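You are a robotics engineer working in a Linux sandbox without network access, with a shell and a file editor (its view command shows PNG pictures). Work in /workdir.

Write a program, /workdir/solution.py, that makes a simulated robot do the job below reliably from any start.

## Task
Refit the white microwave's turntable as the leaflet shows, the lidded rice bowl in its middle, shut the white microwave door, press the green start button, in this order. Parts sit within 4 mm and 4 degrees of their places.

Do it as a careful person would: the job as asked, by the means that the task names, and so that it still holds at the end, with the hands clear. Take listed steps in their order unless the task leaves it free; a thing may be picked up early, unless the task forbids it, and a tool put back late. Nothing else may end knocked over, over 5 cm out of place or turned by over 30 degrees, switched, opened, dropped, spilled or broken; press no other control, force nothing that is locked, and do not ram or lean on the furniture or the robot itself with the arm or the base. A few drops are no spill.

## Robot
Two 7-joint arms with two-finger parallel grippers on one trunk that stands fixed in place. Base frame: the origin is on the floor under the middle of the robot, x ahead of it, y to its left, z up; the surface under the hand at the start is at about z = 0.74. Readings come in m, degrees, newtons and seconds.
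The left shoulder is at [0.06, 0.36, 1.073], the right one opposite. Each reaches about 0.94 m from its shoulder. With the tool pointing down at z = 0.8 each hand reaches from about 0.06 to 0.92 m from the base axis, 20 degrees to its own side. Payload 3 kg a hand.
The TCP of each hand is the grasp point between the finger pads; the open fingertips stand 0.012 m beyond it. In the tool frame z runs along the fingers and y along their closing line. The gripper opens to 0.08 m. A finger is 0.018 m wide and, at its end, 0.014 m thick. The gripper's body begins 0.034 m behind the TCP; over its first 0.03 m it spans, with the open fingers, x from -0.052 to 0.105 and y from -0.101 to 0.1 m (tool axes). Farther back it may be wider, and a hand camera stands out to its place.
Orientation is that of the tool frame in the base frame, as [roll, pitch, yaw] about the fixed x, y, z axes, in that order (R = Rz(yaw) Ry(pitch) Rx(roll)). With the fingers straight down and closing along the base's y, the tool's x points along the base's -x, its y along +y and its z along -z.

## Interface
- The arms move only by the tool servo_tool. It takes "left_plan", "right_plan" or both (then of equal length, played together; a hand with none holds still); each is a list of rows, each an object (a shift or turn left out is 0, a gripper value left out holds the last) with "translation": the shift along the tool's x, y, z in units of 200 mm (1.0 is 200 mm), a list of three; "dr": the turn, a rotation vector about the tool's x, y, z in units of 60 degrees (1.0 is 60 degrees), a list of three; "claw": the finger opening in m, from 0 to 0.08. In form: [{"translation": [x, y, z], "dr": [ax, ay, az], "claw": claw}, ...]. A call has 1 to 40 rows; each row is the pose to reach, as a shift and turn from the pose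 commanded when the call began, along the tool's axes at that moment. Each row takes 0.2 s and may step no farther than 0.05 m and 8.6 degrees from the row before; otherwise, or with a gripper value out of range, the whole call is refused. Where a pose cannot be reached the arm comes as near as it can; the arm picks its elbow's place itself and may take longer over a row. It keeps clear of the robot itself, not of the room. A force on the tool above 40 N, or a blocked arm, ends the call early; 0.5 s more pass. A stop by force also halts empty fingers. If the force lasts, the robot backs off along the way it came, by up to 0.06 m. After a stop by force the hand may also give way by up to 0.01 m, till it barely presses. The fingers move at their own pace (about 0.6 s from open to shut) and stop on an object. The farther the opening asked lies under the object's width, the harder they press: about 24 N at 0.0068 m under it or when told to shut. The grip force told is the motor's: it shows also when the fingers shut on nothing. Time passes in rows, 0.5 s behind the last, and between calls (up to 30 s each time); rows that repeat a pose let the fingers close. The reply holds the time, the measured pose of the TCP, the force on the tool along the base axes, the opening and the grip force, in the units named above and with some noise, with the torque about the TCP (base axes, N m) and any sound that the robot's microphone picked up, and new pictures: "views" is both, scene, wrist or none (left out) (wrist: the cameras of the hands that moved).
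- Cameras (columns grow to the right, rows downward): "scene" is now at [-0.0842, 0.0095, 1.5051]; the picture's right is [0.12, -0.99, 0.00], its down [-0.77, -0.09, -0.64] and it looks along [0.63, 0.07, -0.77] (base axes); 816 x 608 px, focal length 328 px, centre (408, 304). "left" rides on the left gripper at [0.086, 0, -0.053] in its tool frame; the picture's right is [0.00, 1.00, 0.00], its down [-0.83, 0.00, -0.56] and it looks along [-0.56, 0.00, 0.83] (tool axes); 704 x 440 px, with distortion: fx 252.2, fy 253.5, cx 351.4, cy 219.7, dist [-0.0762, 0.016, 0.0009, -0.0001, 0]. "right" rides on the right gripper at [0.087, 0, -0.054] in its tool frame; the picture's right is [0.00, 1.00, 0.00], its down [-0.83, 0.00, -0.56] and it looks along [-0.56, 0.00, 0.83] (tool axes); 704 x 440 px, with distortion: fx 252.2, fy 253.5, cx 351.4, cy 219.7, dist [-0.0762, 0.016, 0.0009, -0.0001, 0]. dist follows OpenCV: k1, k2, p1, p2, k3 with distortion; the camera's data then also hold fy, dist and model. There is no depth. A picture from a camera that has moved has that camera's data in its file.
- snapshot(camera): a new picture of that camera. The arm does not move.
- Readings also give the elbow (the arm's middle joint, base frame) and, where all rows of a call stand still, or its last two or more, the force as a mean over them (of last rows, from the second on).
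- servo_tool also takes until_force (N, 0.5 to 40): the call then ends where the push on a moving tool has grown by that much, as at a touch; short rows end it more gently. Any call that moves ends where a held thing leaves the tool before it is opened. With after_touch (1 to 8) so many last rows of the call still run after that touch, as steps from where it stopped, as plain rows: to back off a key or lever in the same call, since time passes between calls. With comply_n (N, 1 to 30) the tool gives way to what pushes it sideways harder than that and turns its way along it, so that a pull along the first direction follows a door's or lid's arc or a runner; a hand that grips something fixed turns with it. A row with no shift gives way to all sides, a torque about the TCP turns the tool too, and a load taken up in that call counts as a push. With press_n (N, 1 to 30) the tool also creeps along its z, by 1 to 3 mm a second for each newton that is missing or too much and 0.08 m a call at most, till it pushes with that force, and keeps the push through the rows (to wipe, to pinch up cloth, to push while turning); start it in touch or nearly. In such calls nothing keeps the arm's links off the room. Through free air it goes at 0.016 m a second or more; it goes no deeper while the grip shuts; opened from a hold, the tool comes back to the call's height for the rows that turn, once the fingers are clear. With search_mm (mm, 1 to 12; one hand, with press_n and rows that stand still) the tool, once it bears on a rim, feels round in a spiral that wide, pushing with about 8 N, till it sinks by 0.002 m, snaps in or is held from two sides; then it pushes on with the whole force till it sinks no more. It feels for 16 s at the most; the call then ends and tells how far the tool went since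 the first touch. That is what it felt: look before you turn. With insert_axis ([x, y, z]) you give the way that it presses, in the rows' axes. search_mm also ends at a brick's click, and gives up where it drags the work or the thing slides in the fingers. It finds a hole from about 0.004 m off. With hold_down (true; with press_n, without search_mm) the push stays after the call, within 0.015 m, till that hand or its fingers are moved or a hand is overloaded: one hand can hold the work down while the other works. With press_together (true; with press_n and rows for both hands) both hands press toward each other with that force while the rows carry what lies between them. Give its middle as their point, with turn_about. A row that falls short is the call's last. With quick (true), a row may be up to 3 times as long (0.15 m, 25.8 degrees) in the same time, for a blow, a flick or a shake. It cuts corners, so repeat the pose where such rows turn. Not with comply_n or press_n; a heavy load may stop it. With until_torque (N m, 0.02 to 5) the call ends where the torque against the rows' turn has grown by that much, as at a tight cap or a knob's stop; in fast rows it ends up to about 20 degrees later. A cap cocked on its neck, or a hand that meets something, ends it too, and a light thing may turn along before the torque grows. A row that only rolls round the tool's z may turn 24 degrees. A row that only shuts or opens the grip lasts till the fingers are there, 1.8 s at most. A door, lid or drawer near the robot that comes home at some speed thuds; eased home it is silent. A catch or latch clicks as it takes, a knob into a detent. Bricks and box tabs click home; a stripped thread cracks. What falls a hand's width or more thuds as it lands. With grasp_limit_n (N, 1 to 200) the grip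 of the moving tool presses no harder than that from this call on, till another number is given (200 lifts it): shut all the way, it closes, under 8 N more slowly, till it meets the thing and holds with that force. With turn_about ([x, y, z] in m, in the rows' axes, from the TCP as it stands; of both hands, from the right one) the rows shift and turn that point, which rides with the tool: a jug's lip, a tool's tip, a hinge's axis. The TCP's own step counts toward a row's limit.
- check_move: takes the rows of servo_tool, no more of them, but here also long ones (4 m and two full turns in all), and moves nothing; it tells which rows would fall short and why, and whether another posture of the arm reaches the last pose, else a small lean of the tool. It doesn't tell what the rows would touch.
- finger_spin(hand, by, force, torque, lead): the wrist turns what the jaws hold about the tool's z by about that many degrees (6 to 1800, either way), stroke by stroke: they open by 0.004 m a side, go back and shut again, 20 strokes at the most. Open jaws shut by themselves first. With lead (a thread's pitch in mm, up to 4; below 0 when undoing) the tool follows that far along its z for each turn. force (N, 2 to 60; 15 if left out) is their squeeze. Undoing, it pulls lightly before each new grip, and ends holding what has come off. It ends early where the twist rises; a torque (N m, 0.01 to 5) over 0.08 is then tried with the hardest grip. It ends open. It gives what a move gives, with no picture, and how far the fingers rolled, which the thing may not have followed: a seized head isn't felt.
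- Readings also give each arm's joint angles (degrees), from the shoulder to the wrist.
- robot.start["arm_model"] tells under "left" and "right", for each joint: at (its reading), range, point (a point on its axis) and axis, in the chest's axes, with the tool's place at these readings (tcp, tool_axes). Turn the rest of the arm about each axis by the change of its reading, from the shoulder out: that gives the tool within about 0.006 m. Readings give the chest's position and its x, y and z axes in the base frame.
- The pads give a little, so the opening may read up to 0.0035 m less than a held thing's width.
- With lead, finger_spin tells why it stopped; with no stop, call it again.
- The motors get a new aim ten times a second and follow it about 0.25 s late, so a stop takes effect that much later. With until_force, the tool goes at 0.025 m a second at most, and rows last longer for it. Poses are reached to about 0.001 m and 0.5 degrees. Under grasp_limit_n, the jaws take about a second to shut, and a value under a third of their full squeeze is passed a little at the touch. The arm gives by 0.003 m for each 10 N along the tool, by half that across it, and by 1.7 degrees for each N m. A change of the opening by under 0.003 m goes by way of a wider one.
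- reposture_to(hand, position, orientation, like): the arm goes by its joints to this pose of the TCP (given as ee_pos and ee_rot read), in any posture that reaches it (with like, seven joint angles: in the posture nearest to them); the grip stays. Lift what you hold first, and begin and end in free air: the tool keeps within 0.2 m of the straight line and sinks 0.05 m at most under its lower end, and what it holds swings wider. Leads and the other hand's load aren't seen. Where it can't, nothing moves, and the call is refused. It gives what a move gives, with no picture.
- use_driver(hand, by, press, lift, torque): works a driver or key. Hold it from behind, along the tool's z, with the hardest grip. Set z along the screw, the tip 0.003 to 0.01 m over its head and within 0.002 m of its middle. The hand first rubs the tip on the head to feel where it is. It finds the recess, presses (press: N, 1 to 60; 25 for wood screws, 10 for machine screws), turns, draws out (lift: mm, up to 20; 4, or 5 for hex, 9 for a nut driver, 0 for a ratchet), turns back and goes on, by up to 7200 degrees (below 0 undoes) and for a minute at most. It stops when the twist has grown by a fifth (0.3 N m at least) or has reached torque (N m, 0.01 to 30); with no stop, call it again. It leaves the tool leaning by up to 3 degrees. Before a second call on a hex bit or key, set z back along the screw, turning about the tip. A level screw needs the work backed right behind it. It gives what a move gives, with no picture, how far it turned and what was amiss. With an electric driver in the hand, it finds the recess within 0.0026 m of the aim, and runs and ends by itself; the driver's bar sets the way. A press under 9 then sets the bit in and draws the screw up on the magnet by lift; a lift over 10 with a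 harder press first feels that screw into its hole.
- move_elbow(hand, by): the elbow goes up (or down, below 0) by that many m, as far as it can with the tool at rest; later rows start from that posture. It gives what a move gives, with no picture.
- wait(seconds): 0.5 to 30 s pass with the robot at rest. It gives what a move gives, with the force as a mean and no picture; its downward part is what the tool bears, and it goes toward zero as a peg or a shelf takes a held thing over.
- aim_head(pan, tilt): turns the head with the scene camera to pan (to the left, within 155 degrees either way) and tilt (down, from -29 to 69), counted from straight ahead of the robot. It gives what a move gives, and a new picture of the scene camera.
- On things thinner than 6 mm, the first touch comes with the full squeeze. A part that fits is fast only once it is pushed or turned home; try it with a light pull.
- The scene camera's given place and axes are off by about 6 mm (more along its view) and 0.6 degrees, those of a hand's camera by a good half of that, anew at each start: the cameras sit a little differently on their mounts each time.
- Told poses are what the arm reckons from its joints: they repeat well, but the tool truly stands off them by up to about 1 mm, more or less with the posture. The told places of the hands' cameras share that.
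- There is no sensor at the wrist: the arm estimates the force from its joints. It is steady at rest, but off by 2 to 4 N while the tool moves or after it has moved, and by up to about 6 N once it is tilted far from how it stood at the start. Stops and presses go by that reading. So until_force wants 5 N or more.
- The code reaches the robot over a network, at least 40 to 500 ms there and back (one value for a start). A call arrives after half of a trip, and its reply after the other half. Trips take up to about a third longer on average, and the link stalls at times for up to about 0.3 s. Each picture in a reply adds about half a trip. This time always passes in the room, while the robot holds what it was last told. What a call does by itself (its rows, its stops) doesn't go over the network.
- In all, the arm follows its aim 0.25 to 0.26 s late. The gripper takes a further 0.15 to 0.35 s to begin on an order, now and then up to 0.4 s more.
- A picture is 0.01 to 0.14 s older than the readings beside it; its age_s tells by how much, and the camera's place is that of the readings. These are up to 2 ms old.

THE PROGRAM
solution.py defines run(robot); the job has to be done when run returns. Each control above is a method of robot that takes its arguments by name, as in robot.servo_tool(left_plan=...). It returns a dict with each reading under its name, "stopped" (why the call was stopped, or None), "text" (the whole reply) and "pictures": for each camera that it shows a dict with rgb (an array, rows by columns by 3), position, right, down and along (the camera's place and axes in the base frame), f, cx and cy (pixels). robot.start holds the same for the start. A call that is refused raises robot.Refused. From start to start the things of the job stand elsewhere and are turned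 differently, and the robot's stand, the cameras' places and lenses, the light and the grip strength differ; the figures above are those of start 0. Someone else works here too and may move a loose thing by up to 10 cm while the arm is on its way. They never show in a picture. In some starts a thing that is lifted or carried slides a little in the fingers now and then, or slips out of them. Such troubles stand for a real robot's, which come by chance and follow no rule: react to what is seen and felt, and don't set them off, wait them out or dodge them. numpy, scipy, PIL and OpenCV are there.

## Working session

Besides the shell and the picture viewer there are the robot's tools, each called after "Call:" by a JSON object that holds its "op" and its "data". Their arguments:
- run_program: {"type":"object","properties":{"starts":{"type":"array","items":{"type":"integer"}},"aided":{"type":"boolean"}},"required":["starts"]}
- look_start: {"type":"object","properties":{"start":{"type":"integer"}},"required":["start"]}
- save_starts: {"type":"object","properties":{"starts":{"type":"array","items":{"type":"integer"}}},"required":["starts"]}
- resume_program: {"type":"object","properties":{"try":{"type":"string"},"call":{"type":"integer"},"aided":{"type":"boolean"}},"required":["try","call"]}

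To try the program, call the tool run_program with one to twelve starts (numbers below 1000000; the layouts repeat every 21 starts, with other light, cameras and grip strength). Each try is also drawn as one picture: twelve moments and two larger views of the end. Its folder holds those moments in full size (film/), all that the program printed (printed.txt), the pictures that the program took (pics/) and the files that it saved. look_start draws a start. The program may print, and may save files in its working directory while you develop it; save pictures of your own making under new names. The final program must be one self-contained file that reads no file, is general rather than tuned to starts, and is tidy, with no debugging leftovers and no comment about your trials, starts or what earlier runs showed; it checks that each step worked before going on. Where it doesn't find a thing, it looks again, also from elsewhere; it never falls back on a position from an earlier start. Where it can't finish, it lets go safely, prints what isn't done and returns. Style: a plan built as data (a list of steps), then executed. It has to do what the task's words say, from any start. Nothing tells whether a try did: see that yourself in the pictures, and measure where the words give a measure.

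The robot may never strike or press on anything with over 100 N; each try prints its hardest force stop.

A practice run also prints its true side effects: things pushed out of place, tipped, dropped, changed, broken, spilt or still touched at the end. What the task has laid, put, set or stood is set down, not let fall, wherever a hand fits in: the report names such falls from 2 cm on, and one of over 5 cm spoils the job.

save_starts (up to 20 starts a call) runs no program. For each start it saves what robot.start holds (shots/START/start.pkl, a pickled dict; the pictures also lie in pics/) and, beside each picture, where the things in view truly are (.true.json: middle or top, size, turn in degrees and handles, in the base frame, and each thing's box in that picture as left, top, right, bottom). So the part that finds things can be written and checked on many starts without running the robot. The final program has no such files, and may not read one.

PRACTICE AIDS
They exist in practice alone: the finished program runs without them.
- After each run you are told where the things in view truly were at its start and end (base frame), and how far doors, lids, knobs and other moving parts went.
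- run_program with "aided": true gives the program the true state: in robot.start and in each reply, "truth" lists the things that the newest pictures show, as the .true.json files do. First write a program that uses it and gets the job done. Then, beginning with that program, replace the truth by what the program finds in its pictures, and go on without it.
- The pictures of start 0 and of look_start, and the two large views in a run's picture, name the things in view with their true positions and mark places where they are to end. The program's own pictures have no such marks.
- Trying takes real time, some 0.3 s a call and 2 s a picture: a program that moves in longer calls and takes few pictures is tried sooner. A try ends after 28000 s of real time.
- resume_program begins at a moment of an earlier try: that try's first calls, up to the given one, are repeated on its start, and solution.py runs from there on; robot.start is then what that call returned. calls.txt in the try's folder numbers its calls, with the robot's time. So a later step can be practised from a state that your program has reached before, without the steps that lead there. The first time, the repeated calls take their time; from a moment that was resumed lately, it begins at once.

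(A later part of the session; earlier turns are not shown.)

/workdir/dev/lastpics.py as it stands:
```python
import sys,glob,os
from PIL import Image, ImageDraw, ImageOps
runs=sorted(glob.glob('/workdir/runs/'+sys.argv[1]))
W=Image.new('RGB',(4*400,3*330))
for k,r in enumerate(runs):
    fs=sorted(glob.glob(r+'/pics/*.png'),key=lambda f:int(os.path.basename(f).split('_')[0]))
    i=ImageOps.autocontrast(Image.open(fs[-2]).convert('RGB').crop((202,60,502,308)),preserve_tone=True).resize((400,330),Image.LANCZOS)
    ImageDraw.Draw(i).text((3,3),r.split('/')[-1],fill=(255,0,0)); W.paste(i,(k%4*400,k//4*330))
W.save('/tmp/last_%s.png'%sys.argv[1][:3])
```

Call:
{"op": "run_program", "data": {"starts": [221,222,223,224,225,226,228,229,230,232,238,248], "aided": false}}

```text
start 221: the program ran to its end; ended at 624 s after 297 calls; force stops 0; side effects: none; picture: runs/059_start221/film.png
truly, at the start (base frame, m): roller ring middle [0.526, 0.022, 0.747], turned -92.0 degrees; small glass turntable middle [0.674, -0.476, 0.784], turned -84.0 degrees; bowl of lemon rice middle [0.492, -0.174, 0.767], turned -90.0 degrees; splatter lid middle [0.552, -0.315, 0.758], turned -84.0 degrees; drive coupler middle [0.598, -0.125, 0.746], turned -71.0 degrees; white microwave door middle [0.452, 0.115, 0.89], turned to 90.0 degrees (shut 0.0, open 90.0); green start button middle [0.616, -0.285, 0.812], slid to -0.0 (shut 0.0, open 0.003); white microwave time dial middle [0.609, -0.263, 0.89], turned to 0.0 degrees (shut 0.0, open 300.0); red stop button middle [0.616, -0.241, 0.812], slid to -0.0 (shut 0.0, open 0.003); turntable leaflet middle [0.784, -0.106, 1.153], turned -92.0 degrees
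truly, at the end (base frame, m): drive coupler middle [0.779, -0.037, 0.789], turned 27.0 degrees; white microwave door middle [0.633, -0.04, 0.89], turned to -0.0 degrees (shut 0.0, open 90.0); green start button middle [0.616, -0.285, 0.812], slid to -0.0 (shut 0.0, open 0.003); red stop button middle [0.616, -0.241, 0.812], slid to -0.0 (shut 0.0, open 0.003); white microwave time dial middle [0.609, -0.263, 0.89], turned to 0.0 degrees (shut 0.0, open 300.0); drying stand middle [0.672, -0.475, 0.76], turned -85.0 degrees; turntable drive shaft middle [0.781, -0.04, 0.787], turned to 97.4 degrees (shut 0.0, open 90.0); turntable leaflet middle [0.784, -0.106, 1.153], turned -92.0 degrees
truly, parts that move: white microwave door turns from 0 (shut) to 90 (open) degrees: 90 at the start, -0 to 90 on the way, -0 at the end; green start button slides from 0 (shut) to 3 (open) mm: -0 at the start, -0 to 2.5 on the way, -0 at the end; white microwave time dial turns from 0 (shut) to 300 (open) degrees: 0 at the start, 0 to 0 on the way, 0 at the end; red stop button slides from 0 (shut) to 3 (open) mm: -0 at the start, -0 to -0 on the way, -0 at the end; turntable drive shaft turns from 0 (shut) to 90 (open) degrees: 0 at the start, -0.3 to 97.4 on the way, 97.4 at the end
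Done.

start 222: the program ran to its end; ended at 588 s after 292 calls; force stops 0; side effects: none; picture: runs/059_start222/film.png
truly, at the start (base frame, m): roller ring middle [0.453, 0.176, 0.747], turned -94.0 degrees; small glass turntable middle [0.542, -0.359, 0.784], turned -93.0 degrees; bowl of lemon rice middle [0.401, -0.029, 0.767], turned -85.0 degrees; splatter lid middle [0.449, -0.179, 0.758], turned -93.0 degrees; drive coupler middle [0.509, 0.066, 0.746], turned -100.0 degrees; white microwave door middle [0.352, 0.265, 0.89], turned to 90.0 degrees (shut 0.0, open 90.0); green start button middle [0.516, -0.135, 0.812], slid to -0.0 (shut 0.0, open 0.003); white microwave time dial middle [0.509, -0.113, 0.89], turned to 0.0 degrees (shut 0.0, open 300.0); turntable leaflet middle [0.667, 0.055, 1.153], turned -90.0 degrees; red stop button middle [0.516, -0.091, 0.812], slid to -0.0 (shut 0.0, open 0.003); drying stand middle [0.542, -0.359, 0.76], turned -93.0 degrees
truly, at the end (base frame, m): roller ring middle [0.686, 0.11, 0.789], turned -79.0 degrees; small glass turntable middle [0.681, 0.11, 0.8], turned -9.0 degrees; bowl of lemon rice middle [0.68, 0.111, 0.828], turned -54.0 degrees; splatter lid middle [0.68, 0.11, 0.867], turned -64.0 degrees; drive coupler middle [0.68, 0.114, 0.789], turned 12.0 degrees; white microwave door middle [0.533, 0.11, 0.89], turned to -0.0 degrees (shut 0.0, open 90.0); green start button middle [0.516, -0.135, 0.812], slid to -0.0 (shut 0.0, open 0.003); red stop button middle [0.516, -0.091, 0.812], slid to -0.0 (shut 0.0, open 0.003); white microwave time dial middle [0.509, -0.113, 0.89], turned to 0.0 degrees (shut 0.0, open 300.0); drying stand middle [0.541, -0.359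, 0.76], turned -94.0 degrees; turntable leaflet middle [0.667, 0.055, 1.153], turned -90.0 degrees
truly, parts that move: white microwave door turns from 0 (shut) to 90 (open) degrees: 90 at the start, -0 to 90 on the way, -0 at the end; green start button slides from 0 (shut) to 3 (open) mm: -0 at the start, -0 to 2.5 on the way, -0 at the end; white microwave time dial turns from 0 (shut) to 300 (open) degrees: 0 at the start, 0 to 0 on the way, 0 at the end; red stop button slides from 0 (shut) to 3 (open) mm: -0 at the start, -0 to -0 on the way, -0 at the end; turntable drive shaft turns from 0 (shut) to 90 (open) degrees: 0 at the start, 0 to 0.1 on the way, 0 at the end
set the glass turntable on the coupler: the right arm could not take up its posture
Done.

start 223: the program ran to its end; ended at 752 s after 338 calls; force stops 0; side effects: none; picture: runs/059_start223/film.png
truly, at the start (base frame, m): roller ring middle [0.524, 0.106, 0.747], turned -105.0 degrees; small glass turntable middle [0.613, -0.41, 0.784], turned -96.0 degrees; bowl of lemon rice middle [0.442, -0.074, 0.767], turned -90.0 degrees; splatter lid middle [0.528, -0.227, 0.758], turned -96.0 degrees; drive coupler middle [0.552, -0.029, 0.746], turned -111.0 degrees; white microwave door middle [0.402, 0.215, 0.89], turned to 90.0 degrees (shut 0.0, open 90.0); green start button middle [0.566, -0.185, 0.812], slid to -0.0 (shut 0.0, open 0.003); turntable leaflet middle [0.717, 0.005, 1.153], turned -90.0 degrees; white microwave time dial middle [0.559, -0.163, 0.89], turned to 0.0 degrees (shut 0.0, open 300.0); red stop button middle [0.566, -0.141, 0.812], slid to -0.0 (shut 0.0, open 0.003); drying stand middle [0.613, -0.41, 0.76], turned -96.0 degrees
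truly, at the end (base frame, m): roller ring middle [0.734, 0.059, 0.789], turned -106.0 degrees; small glass turntable middle [0.731, 0.06, 0.8], turned -10.0 degrees; bowl of lemon rice middle [0.731, 0.06, 0.828], turned 137.0 degrees; splatter lid middle [0.73, 0.06, 0.867], turned -21.0 degrees; drive coupler middle [0.73, 0.063, 0.789], turned 11.0 degrees; white microwave door middle [0.583, 0.059, 0.89], turned to -0.0 degrees (shut 0.0, open 90.0); green start button middle [0.566, -0.185, 0.812], slid to -0.0 (shut 0.0, open 0.003); red stop button middle [0.566, -0.141, 0.812], slid to -0.0 (shut 0.0, open 0.003); white microwave time dial middle [0.559, -0.163, 0.89], turned to 0.0 degrees (shut 0.0, open 300.0); drying stand middle [0.612, -0.41, 0.76], turned -97.0 degrees; turntable leaflet middle [0.717, 0.005, 1.153], turned -90.0 degrees
truly, parts that move: white microwave door turns from 0 (shut) to 90 (open) degrees: 90 at the start, -0 to 90 on the way, -0 at the end; green start button slides from 0 (shut) to 3 (open) mm: -0 at the start, -0 to 2.5 on the way, -0 at the end; white microwave time dial turns from 0 (shut) to 300 (open) degrees: 0 at the start, 0 to 0 on the way, 0 at the end; red stop button slides from 0 (shut) to 3 (open) mm: -0 at the start, -0 to -0 on the way, -0 at the end; turntable drive shaft turns from 0 (shut) to 90 (open) degrees: 0 at the start, 0 to 0.4 on the way, 0.4 at the end
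stand the rice bowl in its middle: the right arm did not get through: stopped in row 22 (right hand): the held thing left the tool; the commanded pose is now the measured one
stand the rice bowl in its middle: the right arm did not get through: stopped in row 9 (right hand): the held thing left the tool; the commanded pose is now the measured one
Done.

start 224: the program ran to its end; ended at 720 s after 356 calls; force stops 0; side effects: none; picture: runs/059_start224/film.png
truly, at the start (base frame, m): roller ring middle [0.575, 0.019, 0.747], turned -89.0 degrees; small glass turntable middle [0.666, -0.492, 0.784], turned -88.0 degrees; bowl of lemon rice middle [0.492, -0.174, 0.767], turned -90.0 degrees; splatter lid middle [0.558, -0.32, 0.758], turned -88.0 degrees; drive coupler middle [0.418, -0.067, 0.746], turned 90.0 degrees; white microwave door middle [0.452, 0.115, 0.89], turned to 90.0 degrees (shut 0.0, open 90.0); green start button middle [0.616, -0.285, 0.812], slid to -0.0 (shut 0.0, open 0.003); white microwave time dial middle [0.609, -0.263, 0.89], turned to 0.0 degrees (shut 0.0, open 300.0); turntable leaflet middle [0.805, -0.1, 1.153], turned -88.0 degrees; red stop button middle [0.616, -0.241, 0.812], slid to -0.0 (shut 0.0, open 0.003); drying stand middle [0.666, -0.492, 0.76], turned -88.0 degrees
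truly, at the end (base frame, m): roller ring middle [0.784, -0.041, 0.789], turned -100.0 degrees; small glass turntable middle [0.781, -0.04, 0.8], turned 22.0 degrees; bowl of lemon rice middle [0.778, -0.039, 0.828], turned -4.0 degrees; white microwave door middle [0.633, -0.04, 0.89], turned to -0.0 degrees (shut 0.0, open 90.0); green start button middle [0.616, -0.285, 0.812], slid to -0.0 (shut 0.0, open 0.003); red stop button middle [0.616, -0.241, 0.812], slid to -0.0 (shut 0.0, open 0.003); white microwave time dial middle [0.609, -0.263, 0.89], turned to 0.0 degrees (shut 0.0, open 300.0); drying stand middle [0.662, -0.489, 0.76], turned -90.0 degrees; turntable leaflet middle [0.805, -0.1, 1.153], turned -88.0 degrees
truly, parts that move: white microwave door turns from 0 (shut) to 90 (open) degrees: 90 at the start, -0 to 90 on the way, -0 at the end; green start button slides from 0 (shut) to 3 (open) mm: -0 at the start, -0 to 2.6 on the way, -0 at the end; white microwave time dial turns from 0 (shut) to 300 (open) degrees: 0 at the start, 0 to 0 on the way, 0 at the end; red stop button slides from 0 (shut) to 3 (open) mm: -0 at the start, -0 to -0 on the way, -0 at the end; turntable drive shaft turns from 0 (shut) to 90 (open) degrees: 0 at the start, 0 to 0.1 on the way, 0.1 at the end
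stand the rice bowl in its middle: the right arm did not get through: stopped in row 9 (right hand): the held thing left the tool; the commanded pose is now the measured one
stand the rice bowl in its middle: the rice bowl has slipped
Done.

start 225: the program ran to its end; ended at 663 s after 279 calls; force stops 0; side effects: none; picture: runs/059_start225/film.png
truly, at the start (base frame, m): roller ring middle [0.434, 0.135, 0.747], turned -90.0 degrees; small glass turntable middle [0.645, -0.331, 0.784], turned -76.0 degrees; bowl of lemon rice middle [0.407, -0.028, 0.767], turned -94.0 degrees; splatter lid middle [0.502, -0.188, 0.758], turned -76.0 degrees; drive coupler middle [0.456, 0.109, 0.746], turned -64.0 degrees; white microwave door middle [0.352, 0.265, 0.89], turned to 90.0 degrees (shut 0.0, open 90.0); green start button middle [0.516, -0.135, 0.812], slid to -0.0 (shut 0.0, open 0.003); turntable leaflet middle [0.672, 0.049, 1.153], turned -89.0 degrees; white microwave time dial middle [0.509, -0.113, 0.89], turned to 0.0 degrees (shut 0.0, open 300.0); red stop button middle [0.516, -0.091, 0.812], slid to -0.0 (shut 0.0, open 0.003); drying stand middle [0.645, -0.331, 0.76], turned -76.0 degrees
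truly, at the end (base frame, m): roller ring middle [0.688, 0.107, 0.789], turned -102.0 degrees; small glass turntable middle [0.681, 0.11, 0.8], turned 36.0 degrees; bowl of lemon rice middle [0.683, 0.111, 0.828], turned -42.0 degrees; splatter lid middle [0.683, 0.111, 0.867], turned -30.0 degrees; drive coupler middle [0.684, 0.111, 0.789], turned -63.0 degrees; white microwave door middle [0.533, 0.109, 0.89], turned to -0.0 degrees (shut 0.0, open 90.0); green start button middle [0.516, -0.135, 0.812], slid to -0.0 (shut 0.0, open 0.003); red stop button middle [0.516, -0.091, 0.812], slid to -0.0 (shut 0.0, open 0.003); white microwave time dial middle [0.509, -0.113, 0.89], turned to 0.0 degrees (shut 0.0, open 300.0); drying stand middle [0.644, -0.331, 0.76], turned -76.0 degrees; turntable leaflet middle [0.672, 0.049, 1.153], turned -89.0 degrees
truly, parts that move: white microwave door turns from 0 (shut) to 90 (open) degrees: 90 at the start, -0 to 90 on the way, -0 at the end; green start button slides from 0 (shut) to 3 (open) mm: -0 at the start, -0 to 2.5 on the way, -0 at the end; white microwave time dial turns from 0 (shut) to 300 (open) degrees: 0 at the start, 0 to 0 on the way, 0 at the end; red stop button slides from 0 (shut) to 3 (open) mm: -0 at the start, -0 to -0 on the way, -0 at the end; turntable drive shaft turns from 0 (shut) to 90 (open) degrees: 0 at the start, -0.1 to 0 on the way, -0.1 at the end
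put the lid on the bowl: the lid has sagged in the fingers
Done.

start 226: the program ran to its end; ended at 552 s after 258 calls; force stops 0; side effects: none; picture: runs/059_start226/film.png
truly, at the start (base frame, m): roller ring middle [0.539, 0.079, 0.747], turned -76.0 degrees; small glass turntable middle [0.672, -0.444, 0.784], turned -95.0 degrees; bowl of lemon rice middle [0.492, -0.124, 0.767], turned -90.0 degrees; splatter lid middle [0.583, -0.262, 0.758], turned -95.0 degrees; drive coupler middle [0.562, 0.094, 0.746], turned -55.0 degrees; white microwave door middle [0.452, 0.165, 0.89], turned to 90.0 degrees (shut 0.0, open 90.0); green start button middle [0.616, -0.235, 0.812], slid to -0.0 (shut 0.0, open 0.003); white microwave time dial middle [0.609, -0.213, 0.89], turned to 0.0 degrees (shut 0.0, open 300.0); red stop button middle [0.616, -0.191, 0.812], slid to -0.0 (shut 0.0, open 0.003); turntable leaflet middle [0.785, -0.054, 1.153], turned -92.0 degrees; drying stand middle [0.672, -0.444, 0.76], turned -95.0 degrees
truly, at the end (base frame, m): roller ring middle [0.785, 0.009, 0.789], turned -99.0 degrees; small glass turntable middle [0.781, 0.01, 0.8], turned 5.0 degrees; bowl of lemon rice middle [0.782, 0.009, 0.828], turned 11.0 degrees; splatter lid middle [0.782, 0.009, 0.867], turned -1.0 degrees; drive coupler middle [0.779, 0.013, 0.789], turned 26.0 degrees; white microwave door middle [0.633, 0.009, 0.89], turned to -0.0 degrees (shut 0.0, open 90.0); green start button middle [0.616, -0.235, 0.812], slid to -0.0 (shut 0.0, open 0.003); red stop button middle [0.616, -0.191, 0.812], slid to -0.0 (shut 0.0, open 0.003); white microwave time dial middle [0.609, -0.213, 0.89], turned to 0.0 degrees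 (shut 0.0, open 300.0); drying stand middle [0.67, -0.443, 0.76], turned -96.0 degrees; turntable leaflet middle [0.785, -0.054, 1.153], turned -92.0 degrees
truly, parts that move: white microwave door turns from 0 (shut) to 90 (open) degrees: 90 at the start, -0 to 90 on the way, -0 at the end; green start button slides from 0 (shut) to 3 (open) mm: -0 at the start, -0 to 2.5 on the way, -0 at the end; white microwave time dial turns from 0 (shut) to 300 (open) degrees: 0 at the start, 0 to 0 on the way, 0 at the end; red stop button slides from 0 (shut) to 3 (open) mm: -0 at the start, -0 to -0 on the way, -0 at the end; turntable drive shaft turns from 0 (shut) to 90 (open) degrees: 0 at the start, -0.1 to 8.7 on the way, 8.7 at the end
Done.

start 228: the program ran to its end; ended at 723 s after 284 calls; force stops 0; side effects: none; picture: runs/059_start228/film.png
truly, at the start (base frame, m): roller ring middle [0.553, 0.176, 0.747], turned -83.0 degrees; small glass turntable middle [0.718, -0.327, 0.784], turned -83.0 degrees; bowl of lemon rice middle [0.492, -0.024, 0.767], turned -90.0 degrees; splatter lid middle [0.594, -0.167, 0.758], turned -83.0 degrees; drive coupler middle [0.638, 0.011, 0.746], turned -73.0 degrees; white microwave door middle [0.452, 0.265, 0.89], turned to 90.0 degrees (shut 0.0, open 90.0); green start button middle [0.616, -0.135, 0.812], slid to -0.0 (shut 0.0, open 0.003); white microwave time dial middle [0.609, -0.113, 0.89], turned to 0.0 degrees (shut 0.0, open 300.0); turntable leaflet middle [0.767, 0.055, 1.153], turned -90.0 degrees; red stop button middle [0.616, -0.091, 0.812], slid to -0.0 (shut 0.0, open 0.003); drying stand middle [0.718, -0.327, 0.76], turned -83.0 degrees; turntable drive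 shaft middle [0.781, 0.11, 0.787], turned to 0.0 degrees (shut 0.0, open 90.0)
truly, at the end (base frame, m): roller ring middle [0.784, 0.108, 0.789], turned -101.0 degrees; drive coupler middle [0.779, 0.112, 0.789], turned 43.0 degrees; white microwave door middle [0.633, 0.109, 0.89], turned to -0.0 degrees (shut 0.0, open 90.0); green start button middle [0.616, -0.135, 0.812], slid to -0.0 (shut 0.0, open 0.003); red stop button middle [0.616, -0.091, 0.812], slid to -0.0 (shut 0.0, open 0.003); white microwave time dial middle [0.609, -0.113, 0.89], turned to 0.0 degrees (shut 0.0, open 300.0); drying stand middle [0.716, -0.326, 0.76], turned -84.0 degrees; turntable drive shaft middle [0.781, 0.11, 0.787], turned to 112.0 degrees (shut 0.0, open 90.0); turntable leaflet middle [0.767, 0.055, 1.153], turned -90.0 degrees
truly, parts that move: white microwave door turns from 0 (shut) to 90 (open) degrees: 90 at the start, 0 to 90 on the way, -0 at the end; green start button slides from 0 (shut) to 3 (open) mm: -0 at the start, -0 to 2.4 on the way, -0 at the end; white microwave time dial turns from 0 (shut) to 300 (open) degrees: 0 at the start, 0 to 0 on the way, 0 at the end; red stop button slides from 0 (shut) to 3 (open) mm: -0 at the start, -0 to -0 on the way, -0 at the end; turntable drive shaft turns from 0 (shut) to 90 (open) degrees: 0 at the start, -0.2 to 112 on the way, 112 at the end
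Done.

start 229: the program ran to its end; ended at 675 s after 314 calls; force stops 0; side effects: none; picture: runs/059_start229/film.png
truly, at the start (base frame, m): roller ring middle [0.551, 0.171, 0.747], turned -87.0 degrees; small glass turntable middle [0.679, -0.338, 0.784], turned -91.0 degrees; bowl of lemon rice middle [0.492, -0.024, 0.767], turned -90.0 degrees; splatter lid middle [0.579, -0.162, 0.758], turned -91.0 degrees; drive coupler middle [0.591, 0.014, 0.746], turned -57.0 degrees; white microwave door middle [0.452, 0.265, 0.89], turned to 90.0 degrees (shut 0.0, open 90.0); green start button middle [0.616, -0.135, 0.812], slid to -0.0 (shut 0.0, open 0.003); white microwave time dial middle [0.609, -0.113, 0.89], turned to 0.0 degrees (shut 0.0, open 300.0); red stop button middle [0.616, -0.091, 0.812], slid to -0.0 (shut 0.0, open 0.003); turntable leaflet middle [0.769, 0.045, 1.153], turned -90.0 degrees; drying stand middle [0.679, -0.338, 0.76], turned -91.0 degrees
truly, at the end (base frame, m): roller ring middle [0.788, 0.11, 0.789], turned -100.0 degrees; drive coupler middle [0.779, 0.113, 0.789], turned 30.0 degrees; white microwave door middle [0.633, 0.109, 0.89], turned to -0.0 degrees (shut 0.0, open 90.0); green start button middle [0.616, -0.135, 0.812], slid to -0.0 (shut 0.0, open 0.003); red stop button middle [0.616, -0.091, 0.812], slid to -0.0 (shut 0.0, open 0.003); white microwave time dial middle [0.609, -0.113, 0.89], turned to 0.0 degrees (shut 0.0, open 300.0); drying stand middle [0.678, -0.337, 0.76], turned -92.0 degrees; turntable leaflet middle [0.769, 0.045, 1.153], turned -90.0 degrees
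truly, parts that move: white microwave door turns from 0 (shut) to 90 (open) degrees: 90 at the start, -0 to 90 on the way, -0 at the end; green start button slides from 0 (shut) to 3 (open) mm: -0 at the start, -0 to 2.6 on the way, -0 at the end; white microwave time dial turns from 0 (shut) to 300 (open) degrees: 0 at the start, 0 to 0 on the way, 0 at the end; red stop button slides from 0 (shut) to 3 (open) mm: -0 at the start, -0 to -0 on the way, -0 at the end; turntable drive shaft turns from 0 (shut) to 90 (open) degrees: 0 at the start, 0 to 0 on the way, 0 at the end
lay the roller ring in its track: the roller ring has sagged in the fingers
Done.

start 230: the program ran to its end; ended at 799 s after 363 calls; force stops 0; side effects: none; picture: runs/059_start230/film.png
truly, at the start (base frame, m): roller ring middle [0.474, 0.176, 0.747], turned 135.0 degrees; small glass turntable middle [0.577, -0.351, 0.784], turned -90.0 degrees; bowl of lemon rice middle [0.37, -0.033, 0.767], turned -92.0 degrees; splatter lid middle [0.473, -0.177, 0.758], turned -90.0 degrees; drive coupler middle [0.506, -0.049, 0.746], turned -94.0 degrees; white microwave door middle [0.352, 0.265, 0.89], turned to 90.0 degrees (shut 0.0, open 90.0); green start button middle [0.516, -0.135, 0.812], slid to -0.0 (shut 0.0, open 0.003); white microwave time dial middle [0.509, -0.113, 0.89], turned to 0.0 degrees (shut 0.0, open 300.0); turntable leaflet middle [0.673, 0.045, 1.153], turned -92.0 degrees; red stop button middle [0.516, -0.091, 0.812], slid to -0.0 (shut 0.0, open 0.003); turntable drive shaft middle [0.681, 0.11, 0.787], turned to 0.0 degrees (shut 0.0, open 90.0); drying stand middle [0.577, -0.351, 0.76], turned -90.0 degrees
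truly, at the end (base frame, m): roller ring middle [0.68, 0.105, 0.789], turned 139.0 degrees; drive coupler middle [0.68, 0.113, 0.789], turned 17.0 degrees; white microwave door middle [0.533, 0.109, 0.89], turned to -0.0 degrees (shut 0.0, open 90.0); green start button middle [0.516, -0.135, 0.812], slid to -0.0 (shut 0.0, open 0.003); red stop button middle [0.516, -0.091, 0.812], slid to -0.0 (shut 0.0, open 0.003); white microwave time dial middle [0.509, -0.113, 0.89], turned to 0.0 degrees (shut 0.0, open 300.0); drying stand middle [0.575, -0.35, 0.76], turned -91.0 degrees; turntable leaflet middle [0.673, 0.045, 1.153], turned -92.0 degrees
truly, parts that move: white microwave door turns from 0 (shut) to 90 (open) degrees: 90 at the start, -0 to 90 on the way, -0 at the end; green start button slides from 0 (shut) to 3 (open) mm: -0 at the start, -0 to 2.5 on the way, -0 at the end; white microwave time dial turns from 0 (shut) to 300 (open) degrees: 0 at the start, 0 to 0 on the way, 0 at the end; red stop button slides from 0 (shut) to 3 (open) mm: -0 at the start, -0 to -0 on the way, -0 at the end; turntable drive shaft turns from 0 (shut) to 90 (open) degrees: 0 at the start, -0.2 to 0 on the way, -0.2 at the end
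put the drive coupler on the shaft: the drive coupler is no longer where it was
lay the roller ring in its track: the roller ring has sagged in the fingers
Done.

start 232: the program ran to its end; ended at 594 s after 272 calls; force stops 0; side effects: none; picture: runs/059_start232/film.png
truly, at the start (base frame, m): roller ring middle [0.495, 0.232, 0.747], turned -84.0 degrees; small glass turntable middle [0.638, -0.291, 0.784], turned -93.0 degrees; bowl of lemon rice middle [0.442, 0.026, 0.767], turned -90.0 degrees; splatter lid middle [0.544, -0.112, 0.758], turned -93.0 degrees; drive coupler middle [0.533, 0.124, 0.746], turned -86.0 degrees; white microwave door middle [0.402, 0.315, 0.89], turned to 90.0 degrees (shut 0.0, open 90.0); green start button middle [0.566, -0.085, 0.812], slid to -0.0 (shut 0.0, open 0.003); white microwave time dial middle [0.559, -0.063, 0.89], turned to 0.0 degrees (shut 0.0, open 300.0); turntable leaflet middle [0.766, 0.098, 1.153], turned -93.0 degrees; red stop button middle [0.566, -0.041, 0.812], slid to -0.0 (shut 0.0, open 0.003); drying stand middle [0.638, -0.291, 0.76], turned -93.0 degrees
truly, at the end (base frame, m): roller ring middle [0.735, 0.16, 0.789], turned -101.0 degrees; white microwave door middle [0.583, 0.16, 0.89], turned to -0.0 degrees (shut 0.0, open 90.0); green start button middle [0.566, -0.085, 0.812], slid to -0.0 (shut 0.0, open 0.003); red stop button middle [0.566, -0.041, 0.812], slid to -0.0 (shut 0.0, open 0.003); white microwave time dial middle [0.559, -0.063, 0.89], turned to 0.0 degrees (shut 0.0, open 300.0); drying stand middle [0.636, -0.29, 0.76], turned -95.0 degrees; turntable leaflet middle [0.766, 0.098, 1.153], turned -93.0 degrees
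truly, parts that move: white microwave door turns from 0 (shut) to 90 (open) degrees: 90 at the start, -0 to 90 on the way, -0 at the end; green start button slides from 0 (shut) to 3 (open) mm: -0 at the start, -0 to 2.5 on the way, -0 at the end; white microwave time dial turns from 0 (shut) to 300 (open) degrees: 0 at the start, 0 to 0 on the way, 0 at the end; red stop button slides from 0 (shut) to 3 (open) mm: -0 at the start, -0 to -0 on the way, -0 at the end; turntable drive shaft turns from 0 (shut) to 90 (open) degrees: 0 at the start, 0 to 0 on the way, -0 at the end
Done.

start 238: the program ran to its end; ended at 716 s after 338 calls; force stops 0; side effects: none; picture: runs/059_start238/film.png
truly, at the start (base frame, m): roller ring middle [0.533, 0.115, 0.747], turned -82.0 degrees; small glass turntable middle [0.609, -0.381, 0.784], turned -90.0 degrees; bowl of lemon rice middle [0.442, -0.074, 0.767], turned -90.0 degrees; splatter lid middle [0.506, -0.207, 0.758], turned -90.0 degrees; drive coupler middle [0.59, 0.02, 0.746], turned -82.0 degrees; white microwave door middle [0.402, 0.215, 0.89], turned to 90.0 degrees (shut 0.0, open 90.0); green start button middle [0.566, -0.185, 0.812], slid to -0.0 (shut 0.0, open 0.003); white microwave time dial middle [0.559, -0.163, 0.89], turned to 0.0 degrees (shut 0.0, open 300.0); turntable leaflet middle [0.725, -0.004, 1.153], turned -89.0 degrees; red stop button middle [0.566, -0.141, 0.812], slid to -0.0 (shut 0.0, open 0.003); drying stand middle [0.609, -0.381, 0.76], turned -90.0 degrees
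truly, at the end (base frame, m): roller ring middle [0.738, 0.058, 0.789], turned -92.0 degrees; drive coupler middle [0.729, 0.063, 0.789], turned 26.0 degrees; white microwave door middle [0.583, 0.059, 0.89], turned to -0.0 degrees (shut 0.0, open 90.0); green start button middle [0.566, -0.185, 0.812], slid to -0.0 (shut 0.0, open 0.003); red stop button middle [0.566, -0.141, 0.812], slid to -0.0 (shut 0.0, open 0.003); white microwave time dial middle [0.559, -0.163, 0.89], turned to 0.0 degrees (shut 0.0, open 300.0); drying stand middle [0.609, -0.38, 0.76], turned -91.0 degrees; turntable leaflet middle [0.725, -0.004, 1.153], turned -89.0 degrees
truly, parts that move: white microwave door turns from 0 (shut) to 90 (open) degrees: 90 at the start, -0 to 90 on the way, -0 at the end; green start button slides from 0 (shut) to 3 (open) mm: -0 at the start, -0 to 2.5 on the way, -0 at the end; white microwave time dial turns from 0 (shut) to 300 (open) degrees: 0 at the start, 0 to 0 on the way, 0 at the end; red stop button slides from 0 (shut) to 3 (open) mm: -0 at the start, -0 to -0 on the way, -0 at the end; turntable drive shaft turns from 0 (shut) to 90 (open) degrees: 0 at the start, -0.2 to 0 on the way, -0.2 at the end
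put the drive coupler on the shaft: there was no free way to fetch the drive coupler
Done.

start 248: the program ran to its end; ended at 675 s after 285 calls; force stops 0; side effects: none; picture: runs/059_start248/film.png
truly, at the start (base frame, m): roller ring middle [0.528, 0.063, 0.747], turned -81.0 degrees; small glass turntable middle [0.699, -0.459, 0.784], turned -94.0 degrees; bowl of lemon rice middle [0.492, -0.124, 0.767], turned -90.0 degrees; splatter lid middle [0.61, -0.278, 0.758], turned -94.0 degrees; drive coupler middle [0.492, 0.045, 0.746], turned -89.0 degrees; white microwave door middle [0.452, 0.165, 0.89], turned to 90.0 degrees (shut 0.0, open 90.0); green start button middle [0.616, -0.235, 0.812], slid to -0.0 (shut 0.0, open 0.003); turntable leaflet middle [0.785, -0.055, 1.153], turned -87.0 degrees; white microwave time dial middle [0.609, -0.213, 0.89], turned to 0.0 degrees (shut 0.0, open 300.0); red stop button middle [0.616, -0.191, 0.812], slid to -0.0 (shut 0.0, open 0.003); drying stand middle [0.699, -0.459, 0.76], turned -94.0 degrees
truly, at the end (base frame, m): roller ring middle [0.787, 0.008, 0.789], turned -100.0 degrees; drive coupler middle [0.779, 0.013, 0.789], turned 33.0 degrees; white microwave door middle [0.633, 0.01, 0.89], turned to -0.0 degrees (shut 0.0, open 90.0); green start button middle [0.616, -0.235, 0.812], slid to -0.0 (shut 0.0, open 0.003); red stop button middle [0.616, -0.191, 0.812], slid to -0.0 (shut 0.0, open 0.003); white microwave time dial middle [0.609, -0.213, 0.89], turned to 0.0 degrees (shut 0.0, open 300.0); drying stand middle [0.697, -0.458, 0.76], turned -95.0 degrees; turntable leaflet middle [0.785, -0.055, 1.153], turned -87.0 degrees
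truly, parts that move: white microwave door turns from 0 (shut) to 90 (open) degrees: 90 at the start, 0 to 90 on the way, -0 at the end; green start button slides from 0 (shut) to 3 (open) mm: -0 at the start, -0 to 2.5 on the way, -0 at the end; white microwave time dial turns from 0 (shut) to 300 (open) degrees: 0 at the start, 0 to 0 on the way, 0 at the end; red stop button slides from 0 (shut) to 3 (open) mm: -0 at the start, -0 to -0 on the way, -0 at the end; turntable drive shaft turns from 0 (shut) to 90 (open) degrees: 0 at the start, -0.4 to 0 on the way, -0.4 at the end
lay the roller ring in its track: the roller ring has sagged in the fingers
Done.
```

Call:
{"op": "save_starts", "data": {"starts": [210,211,212,213,214,215,216,217,218,219,220,227]}}

```text
shots/210: start.pkl, pics/000_scene.true.json, pics/000_right.true.json, pics/000_left.true.json
shots/211: start.pkl, pics/000_scene.true.json, pics/000_right.true.json, pics/000_left.true.json
shots/212: start.pkl, pics/000_scene.true.json, pics/000_right.true.json, pics/000_left.true.json
shots/213: start.pkl, pics/000_scene.true.json, pics/000_right.true.json, pics/000_left.true.json
shots/214: start.pkl, pics/000_scene.true.json, pics/000_right.true.json, pics/000_left.true.json
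shots/215: start.pkl, pics/000_scene.true.json, pics/000_right.true.json, pics/000_left.true.json
shots/216: start.pkl, pics/000_scene.true.json, pics/000_right.true.json, pics/000_left.true.json
shots/217: start.pkl, pics/000_scene.true.json, pics/000_right.true.json, pics/000_left.true.json
shots/218: start.pkl, pics/000_scene.true.json, pics/000_right.true.json, pics/000_left.true.json
shots/219: start.pkl, pics/000_scene.true.json, pics/000_right.true.json, pics/000_left.true.json
shots/220: start.pkl, pics/000_scene.true.json, pics/000_right.true.json, pics/000_left.true.json
shots/227: start.pkl, pics/000_scene.true.json, pics/000_right.true.json, pics/000_left.true.json
```

Call:
{"op": "save_starts", "data": {"starts": [221,222,223,224,225,226,228,229,230,232,238,248]}}

```text
shots/221: start.pkl, pics/000_scene.true.json, pics/000_right.true.json, pics/000_left.true.json
shots/222: start.pkl, pics/000_scene.true.json, pics/000_right.true.json, pics/000_left.true.json
shots/223: start.pkl, pics/000_scene.true.json, pics/000_right.true.json, pics/000_left.true.json
shots/224: start.pkl, pics/000_scene.true.json, pics/000_right.true.json, pics/000_left.true.json
shots/225: start.pkl, pics/000_scene.true.json, pics/000_right.true.json, pics/000_left.true.json
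shots/226: start.pkl, pics/000_scene.true.json, pics/000_right.true.json, pics/000_left.true.json
shots/228: start.pkl, pics/000_scene.true.json, pics/000_right.true.json, pics/000_left.true.json
shots/229: start.pkl, pics/000_scene.true.json, pics/000_right.true.json, pics/000_left.true.json
shots/230: start.pkl, pics/000_scene.true.json, pics/000_right.true.json, pics/000_left.true.json
shots/232: start.pkl, pics/000_scene.true.json, pics/000_right.true.json, pics/000_left.true.json
shots/238: start.pkl, pics/000_scene.true.json, pics/000_right.true.json, pics/000_left.true.json
shots/248: start.pkl, pics/000_scene.true.json, pics/000_right.true.json, pics/000_left.true.json
```

```bash
cd /workdir; python3 dev/lastpics.py '059_*'; cd dev; cat ends.py; python3 ends.py '057_*'
```

```text
# ends.py RUNGLOB: last true offsets (mm from shaft) of all parts
import pickle,glob,sys,numpy as np
N=(('drive coupler',.004),('roller ring',.0052),('small glass turntable',0),('bowl of lemon rice',0),('splatter lid',0))
for d in sorted(sum((glob.glob('/workdir/runs/'+g) for g in sys.argv[1:]),[])):
    M=pickle.load(open(d+'/meta.pkl','rb')); T={}
    for m in M: T.update(m['truth'])
    S=np.array(T['white microwave door']['pivot'][:2])+(.161,-.168); o=[]
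    for n,off in N:
        t=T[n]; y=np.radians(t['yaw']+90); p=(np.array(t['centre'][:2])-off*np.array([np.cos(y),np.sin(y)])-S)*1e3
        o.append('%s %4.0f,%2.0f z%.3f/%d #%d'%(n[-4:],*p,t['centre'][2],t['tilt'],t['call']))
    print(d.split('/')[-1],' | '.join(o))
057_start101 pler    0, 0 z0.789/0 #285 | ring   -0,-0 z0.789/0 #285 | able    1, 0 z0.800/0 #285 | rice    1, 0 z0.828/0 #285 |  lid    1, 0 z0.867/0 #285
057_start102 pler   -1,-0 z0.789/0 #280 | ring   -2,-0 z0.789/0 #280 | able    0,-0 z0.800/0 #280 | rice    1,-1 z0.828/0 #280 |  lid    1,-1 z0.867/0 #280
057_start103 pler   -1,-0 z0.789/0 #302 | ring   -0,-0 z0.789/0 #302 | able    0,-2 z0.800/0 #302 | rice    0,-1 z0.828/0 #302 |  lid    0,-1 z0.867/0 #302
057_start104 pler   -1,-0 z0.789/0 #364 | ring    3, 1 z0.789/0 #364 | able   -2,-1 z0.800/0 #364 | rice   -1,-1 z0.828/0 #364 |  lid   -1,-1 z0.867/0 #364
057_start112 pler   -1,-0 z0.789/0 #250 | ring    1, 0 z0.789/0 #250 | able   -1,-1 z0.800/0 #250 | rice    1, 0 z0.828/0 #250 |  lid    0, 0 z0.867/0 #250
057_start119 pler   -0,-0 z0.789/0 #285 | ring   -0,-0 z0.789/0 #285 | able    0, 0 z0.800/0 #285 | rice    0, 0 z0.828/0 #285 |  lid    0, 0 z0.867/0 #285
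057_start133 pler   -1,-1 z0.789/0 #255 | ring   -0,-1 z0.789/0 #255 | able    3,-1 z0.800/0 #255 | rice    2,-1 z0.828/0 #255 |  lid    2,-1 z0.867/0 #255
057_start93 pler   -0,-0 z0.789/0 #333 | ring   -1, 1 z0.789/0 #333 | able    1,-2 z0.800/0 #333 | rice    2,-1 z0.828/0 #333 |  lid    2,-1 z0.867/0 #333
057_start94 pler    0, 0 z0.789/0 #286 | ring   -0,-1 z0.789/0 #286 | able   -1,-1 z0.800/0 #286 | rice   -1,-2 z0.828/0 #286 |  lid   -1,-2 z0.867/0 #286
057_start95 pler   -1,-1 z0.789/0 #284 | ring    2, 1 z0.789/0 #284 | able    2, 0 z0.800/0 #284 | rice    3, 2 z0.828/0 #284 |  lid    3, 2 z0.867/0 #284
057_start96 pler    0, 0 z0.789/0 #282 | ring   -2, 0 z0.789/0 #282 | able    1,-1 z0.800/0 #282 | rice    1, 1 z0.828/0 #282 |  lid    1, 1 z0.867/0 #282
057_start99 pler    0, 0 z0.789/0 #375 | ring    2,-0 z0.789/0 #375 | able   -1,-0 z0.800/0 #375 | rice    0, 1 z0.828/0 #375 |  lid    0, 1 z0.867/0 #375
```

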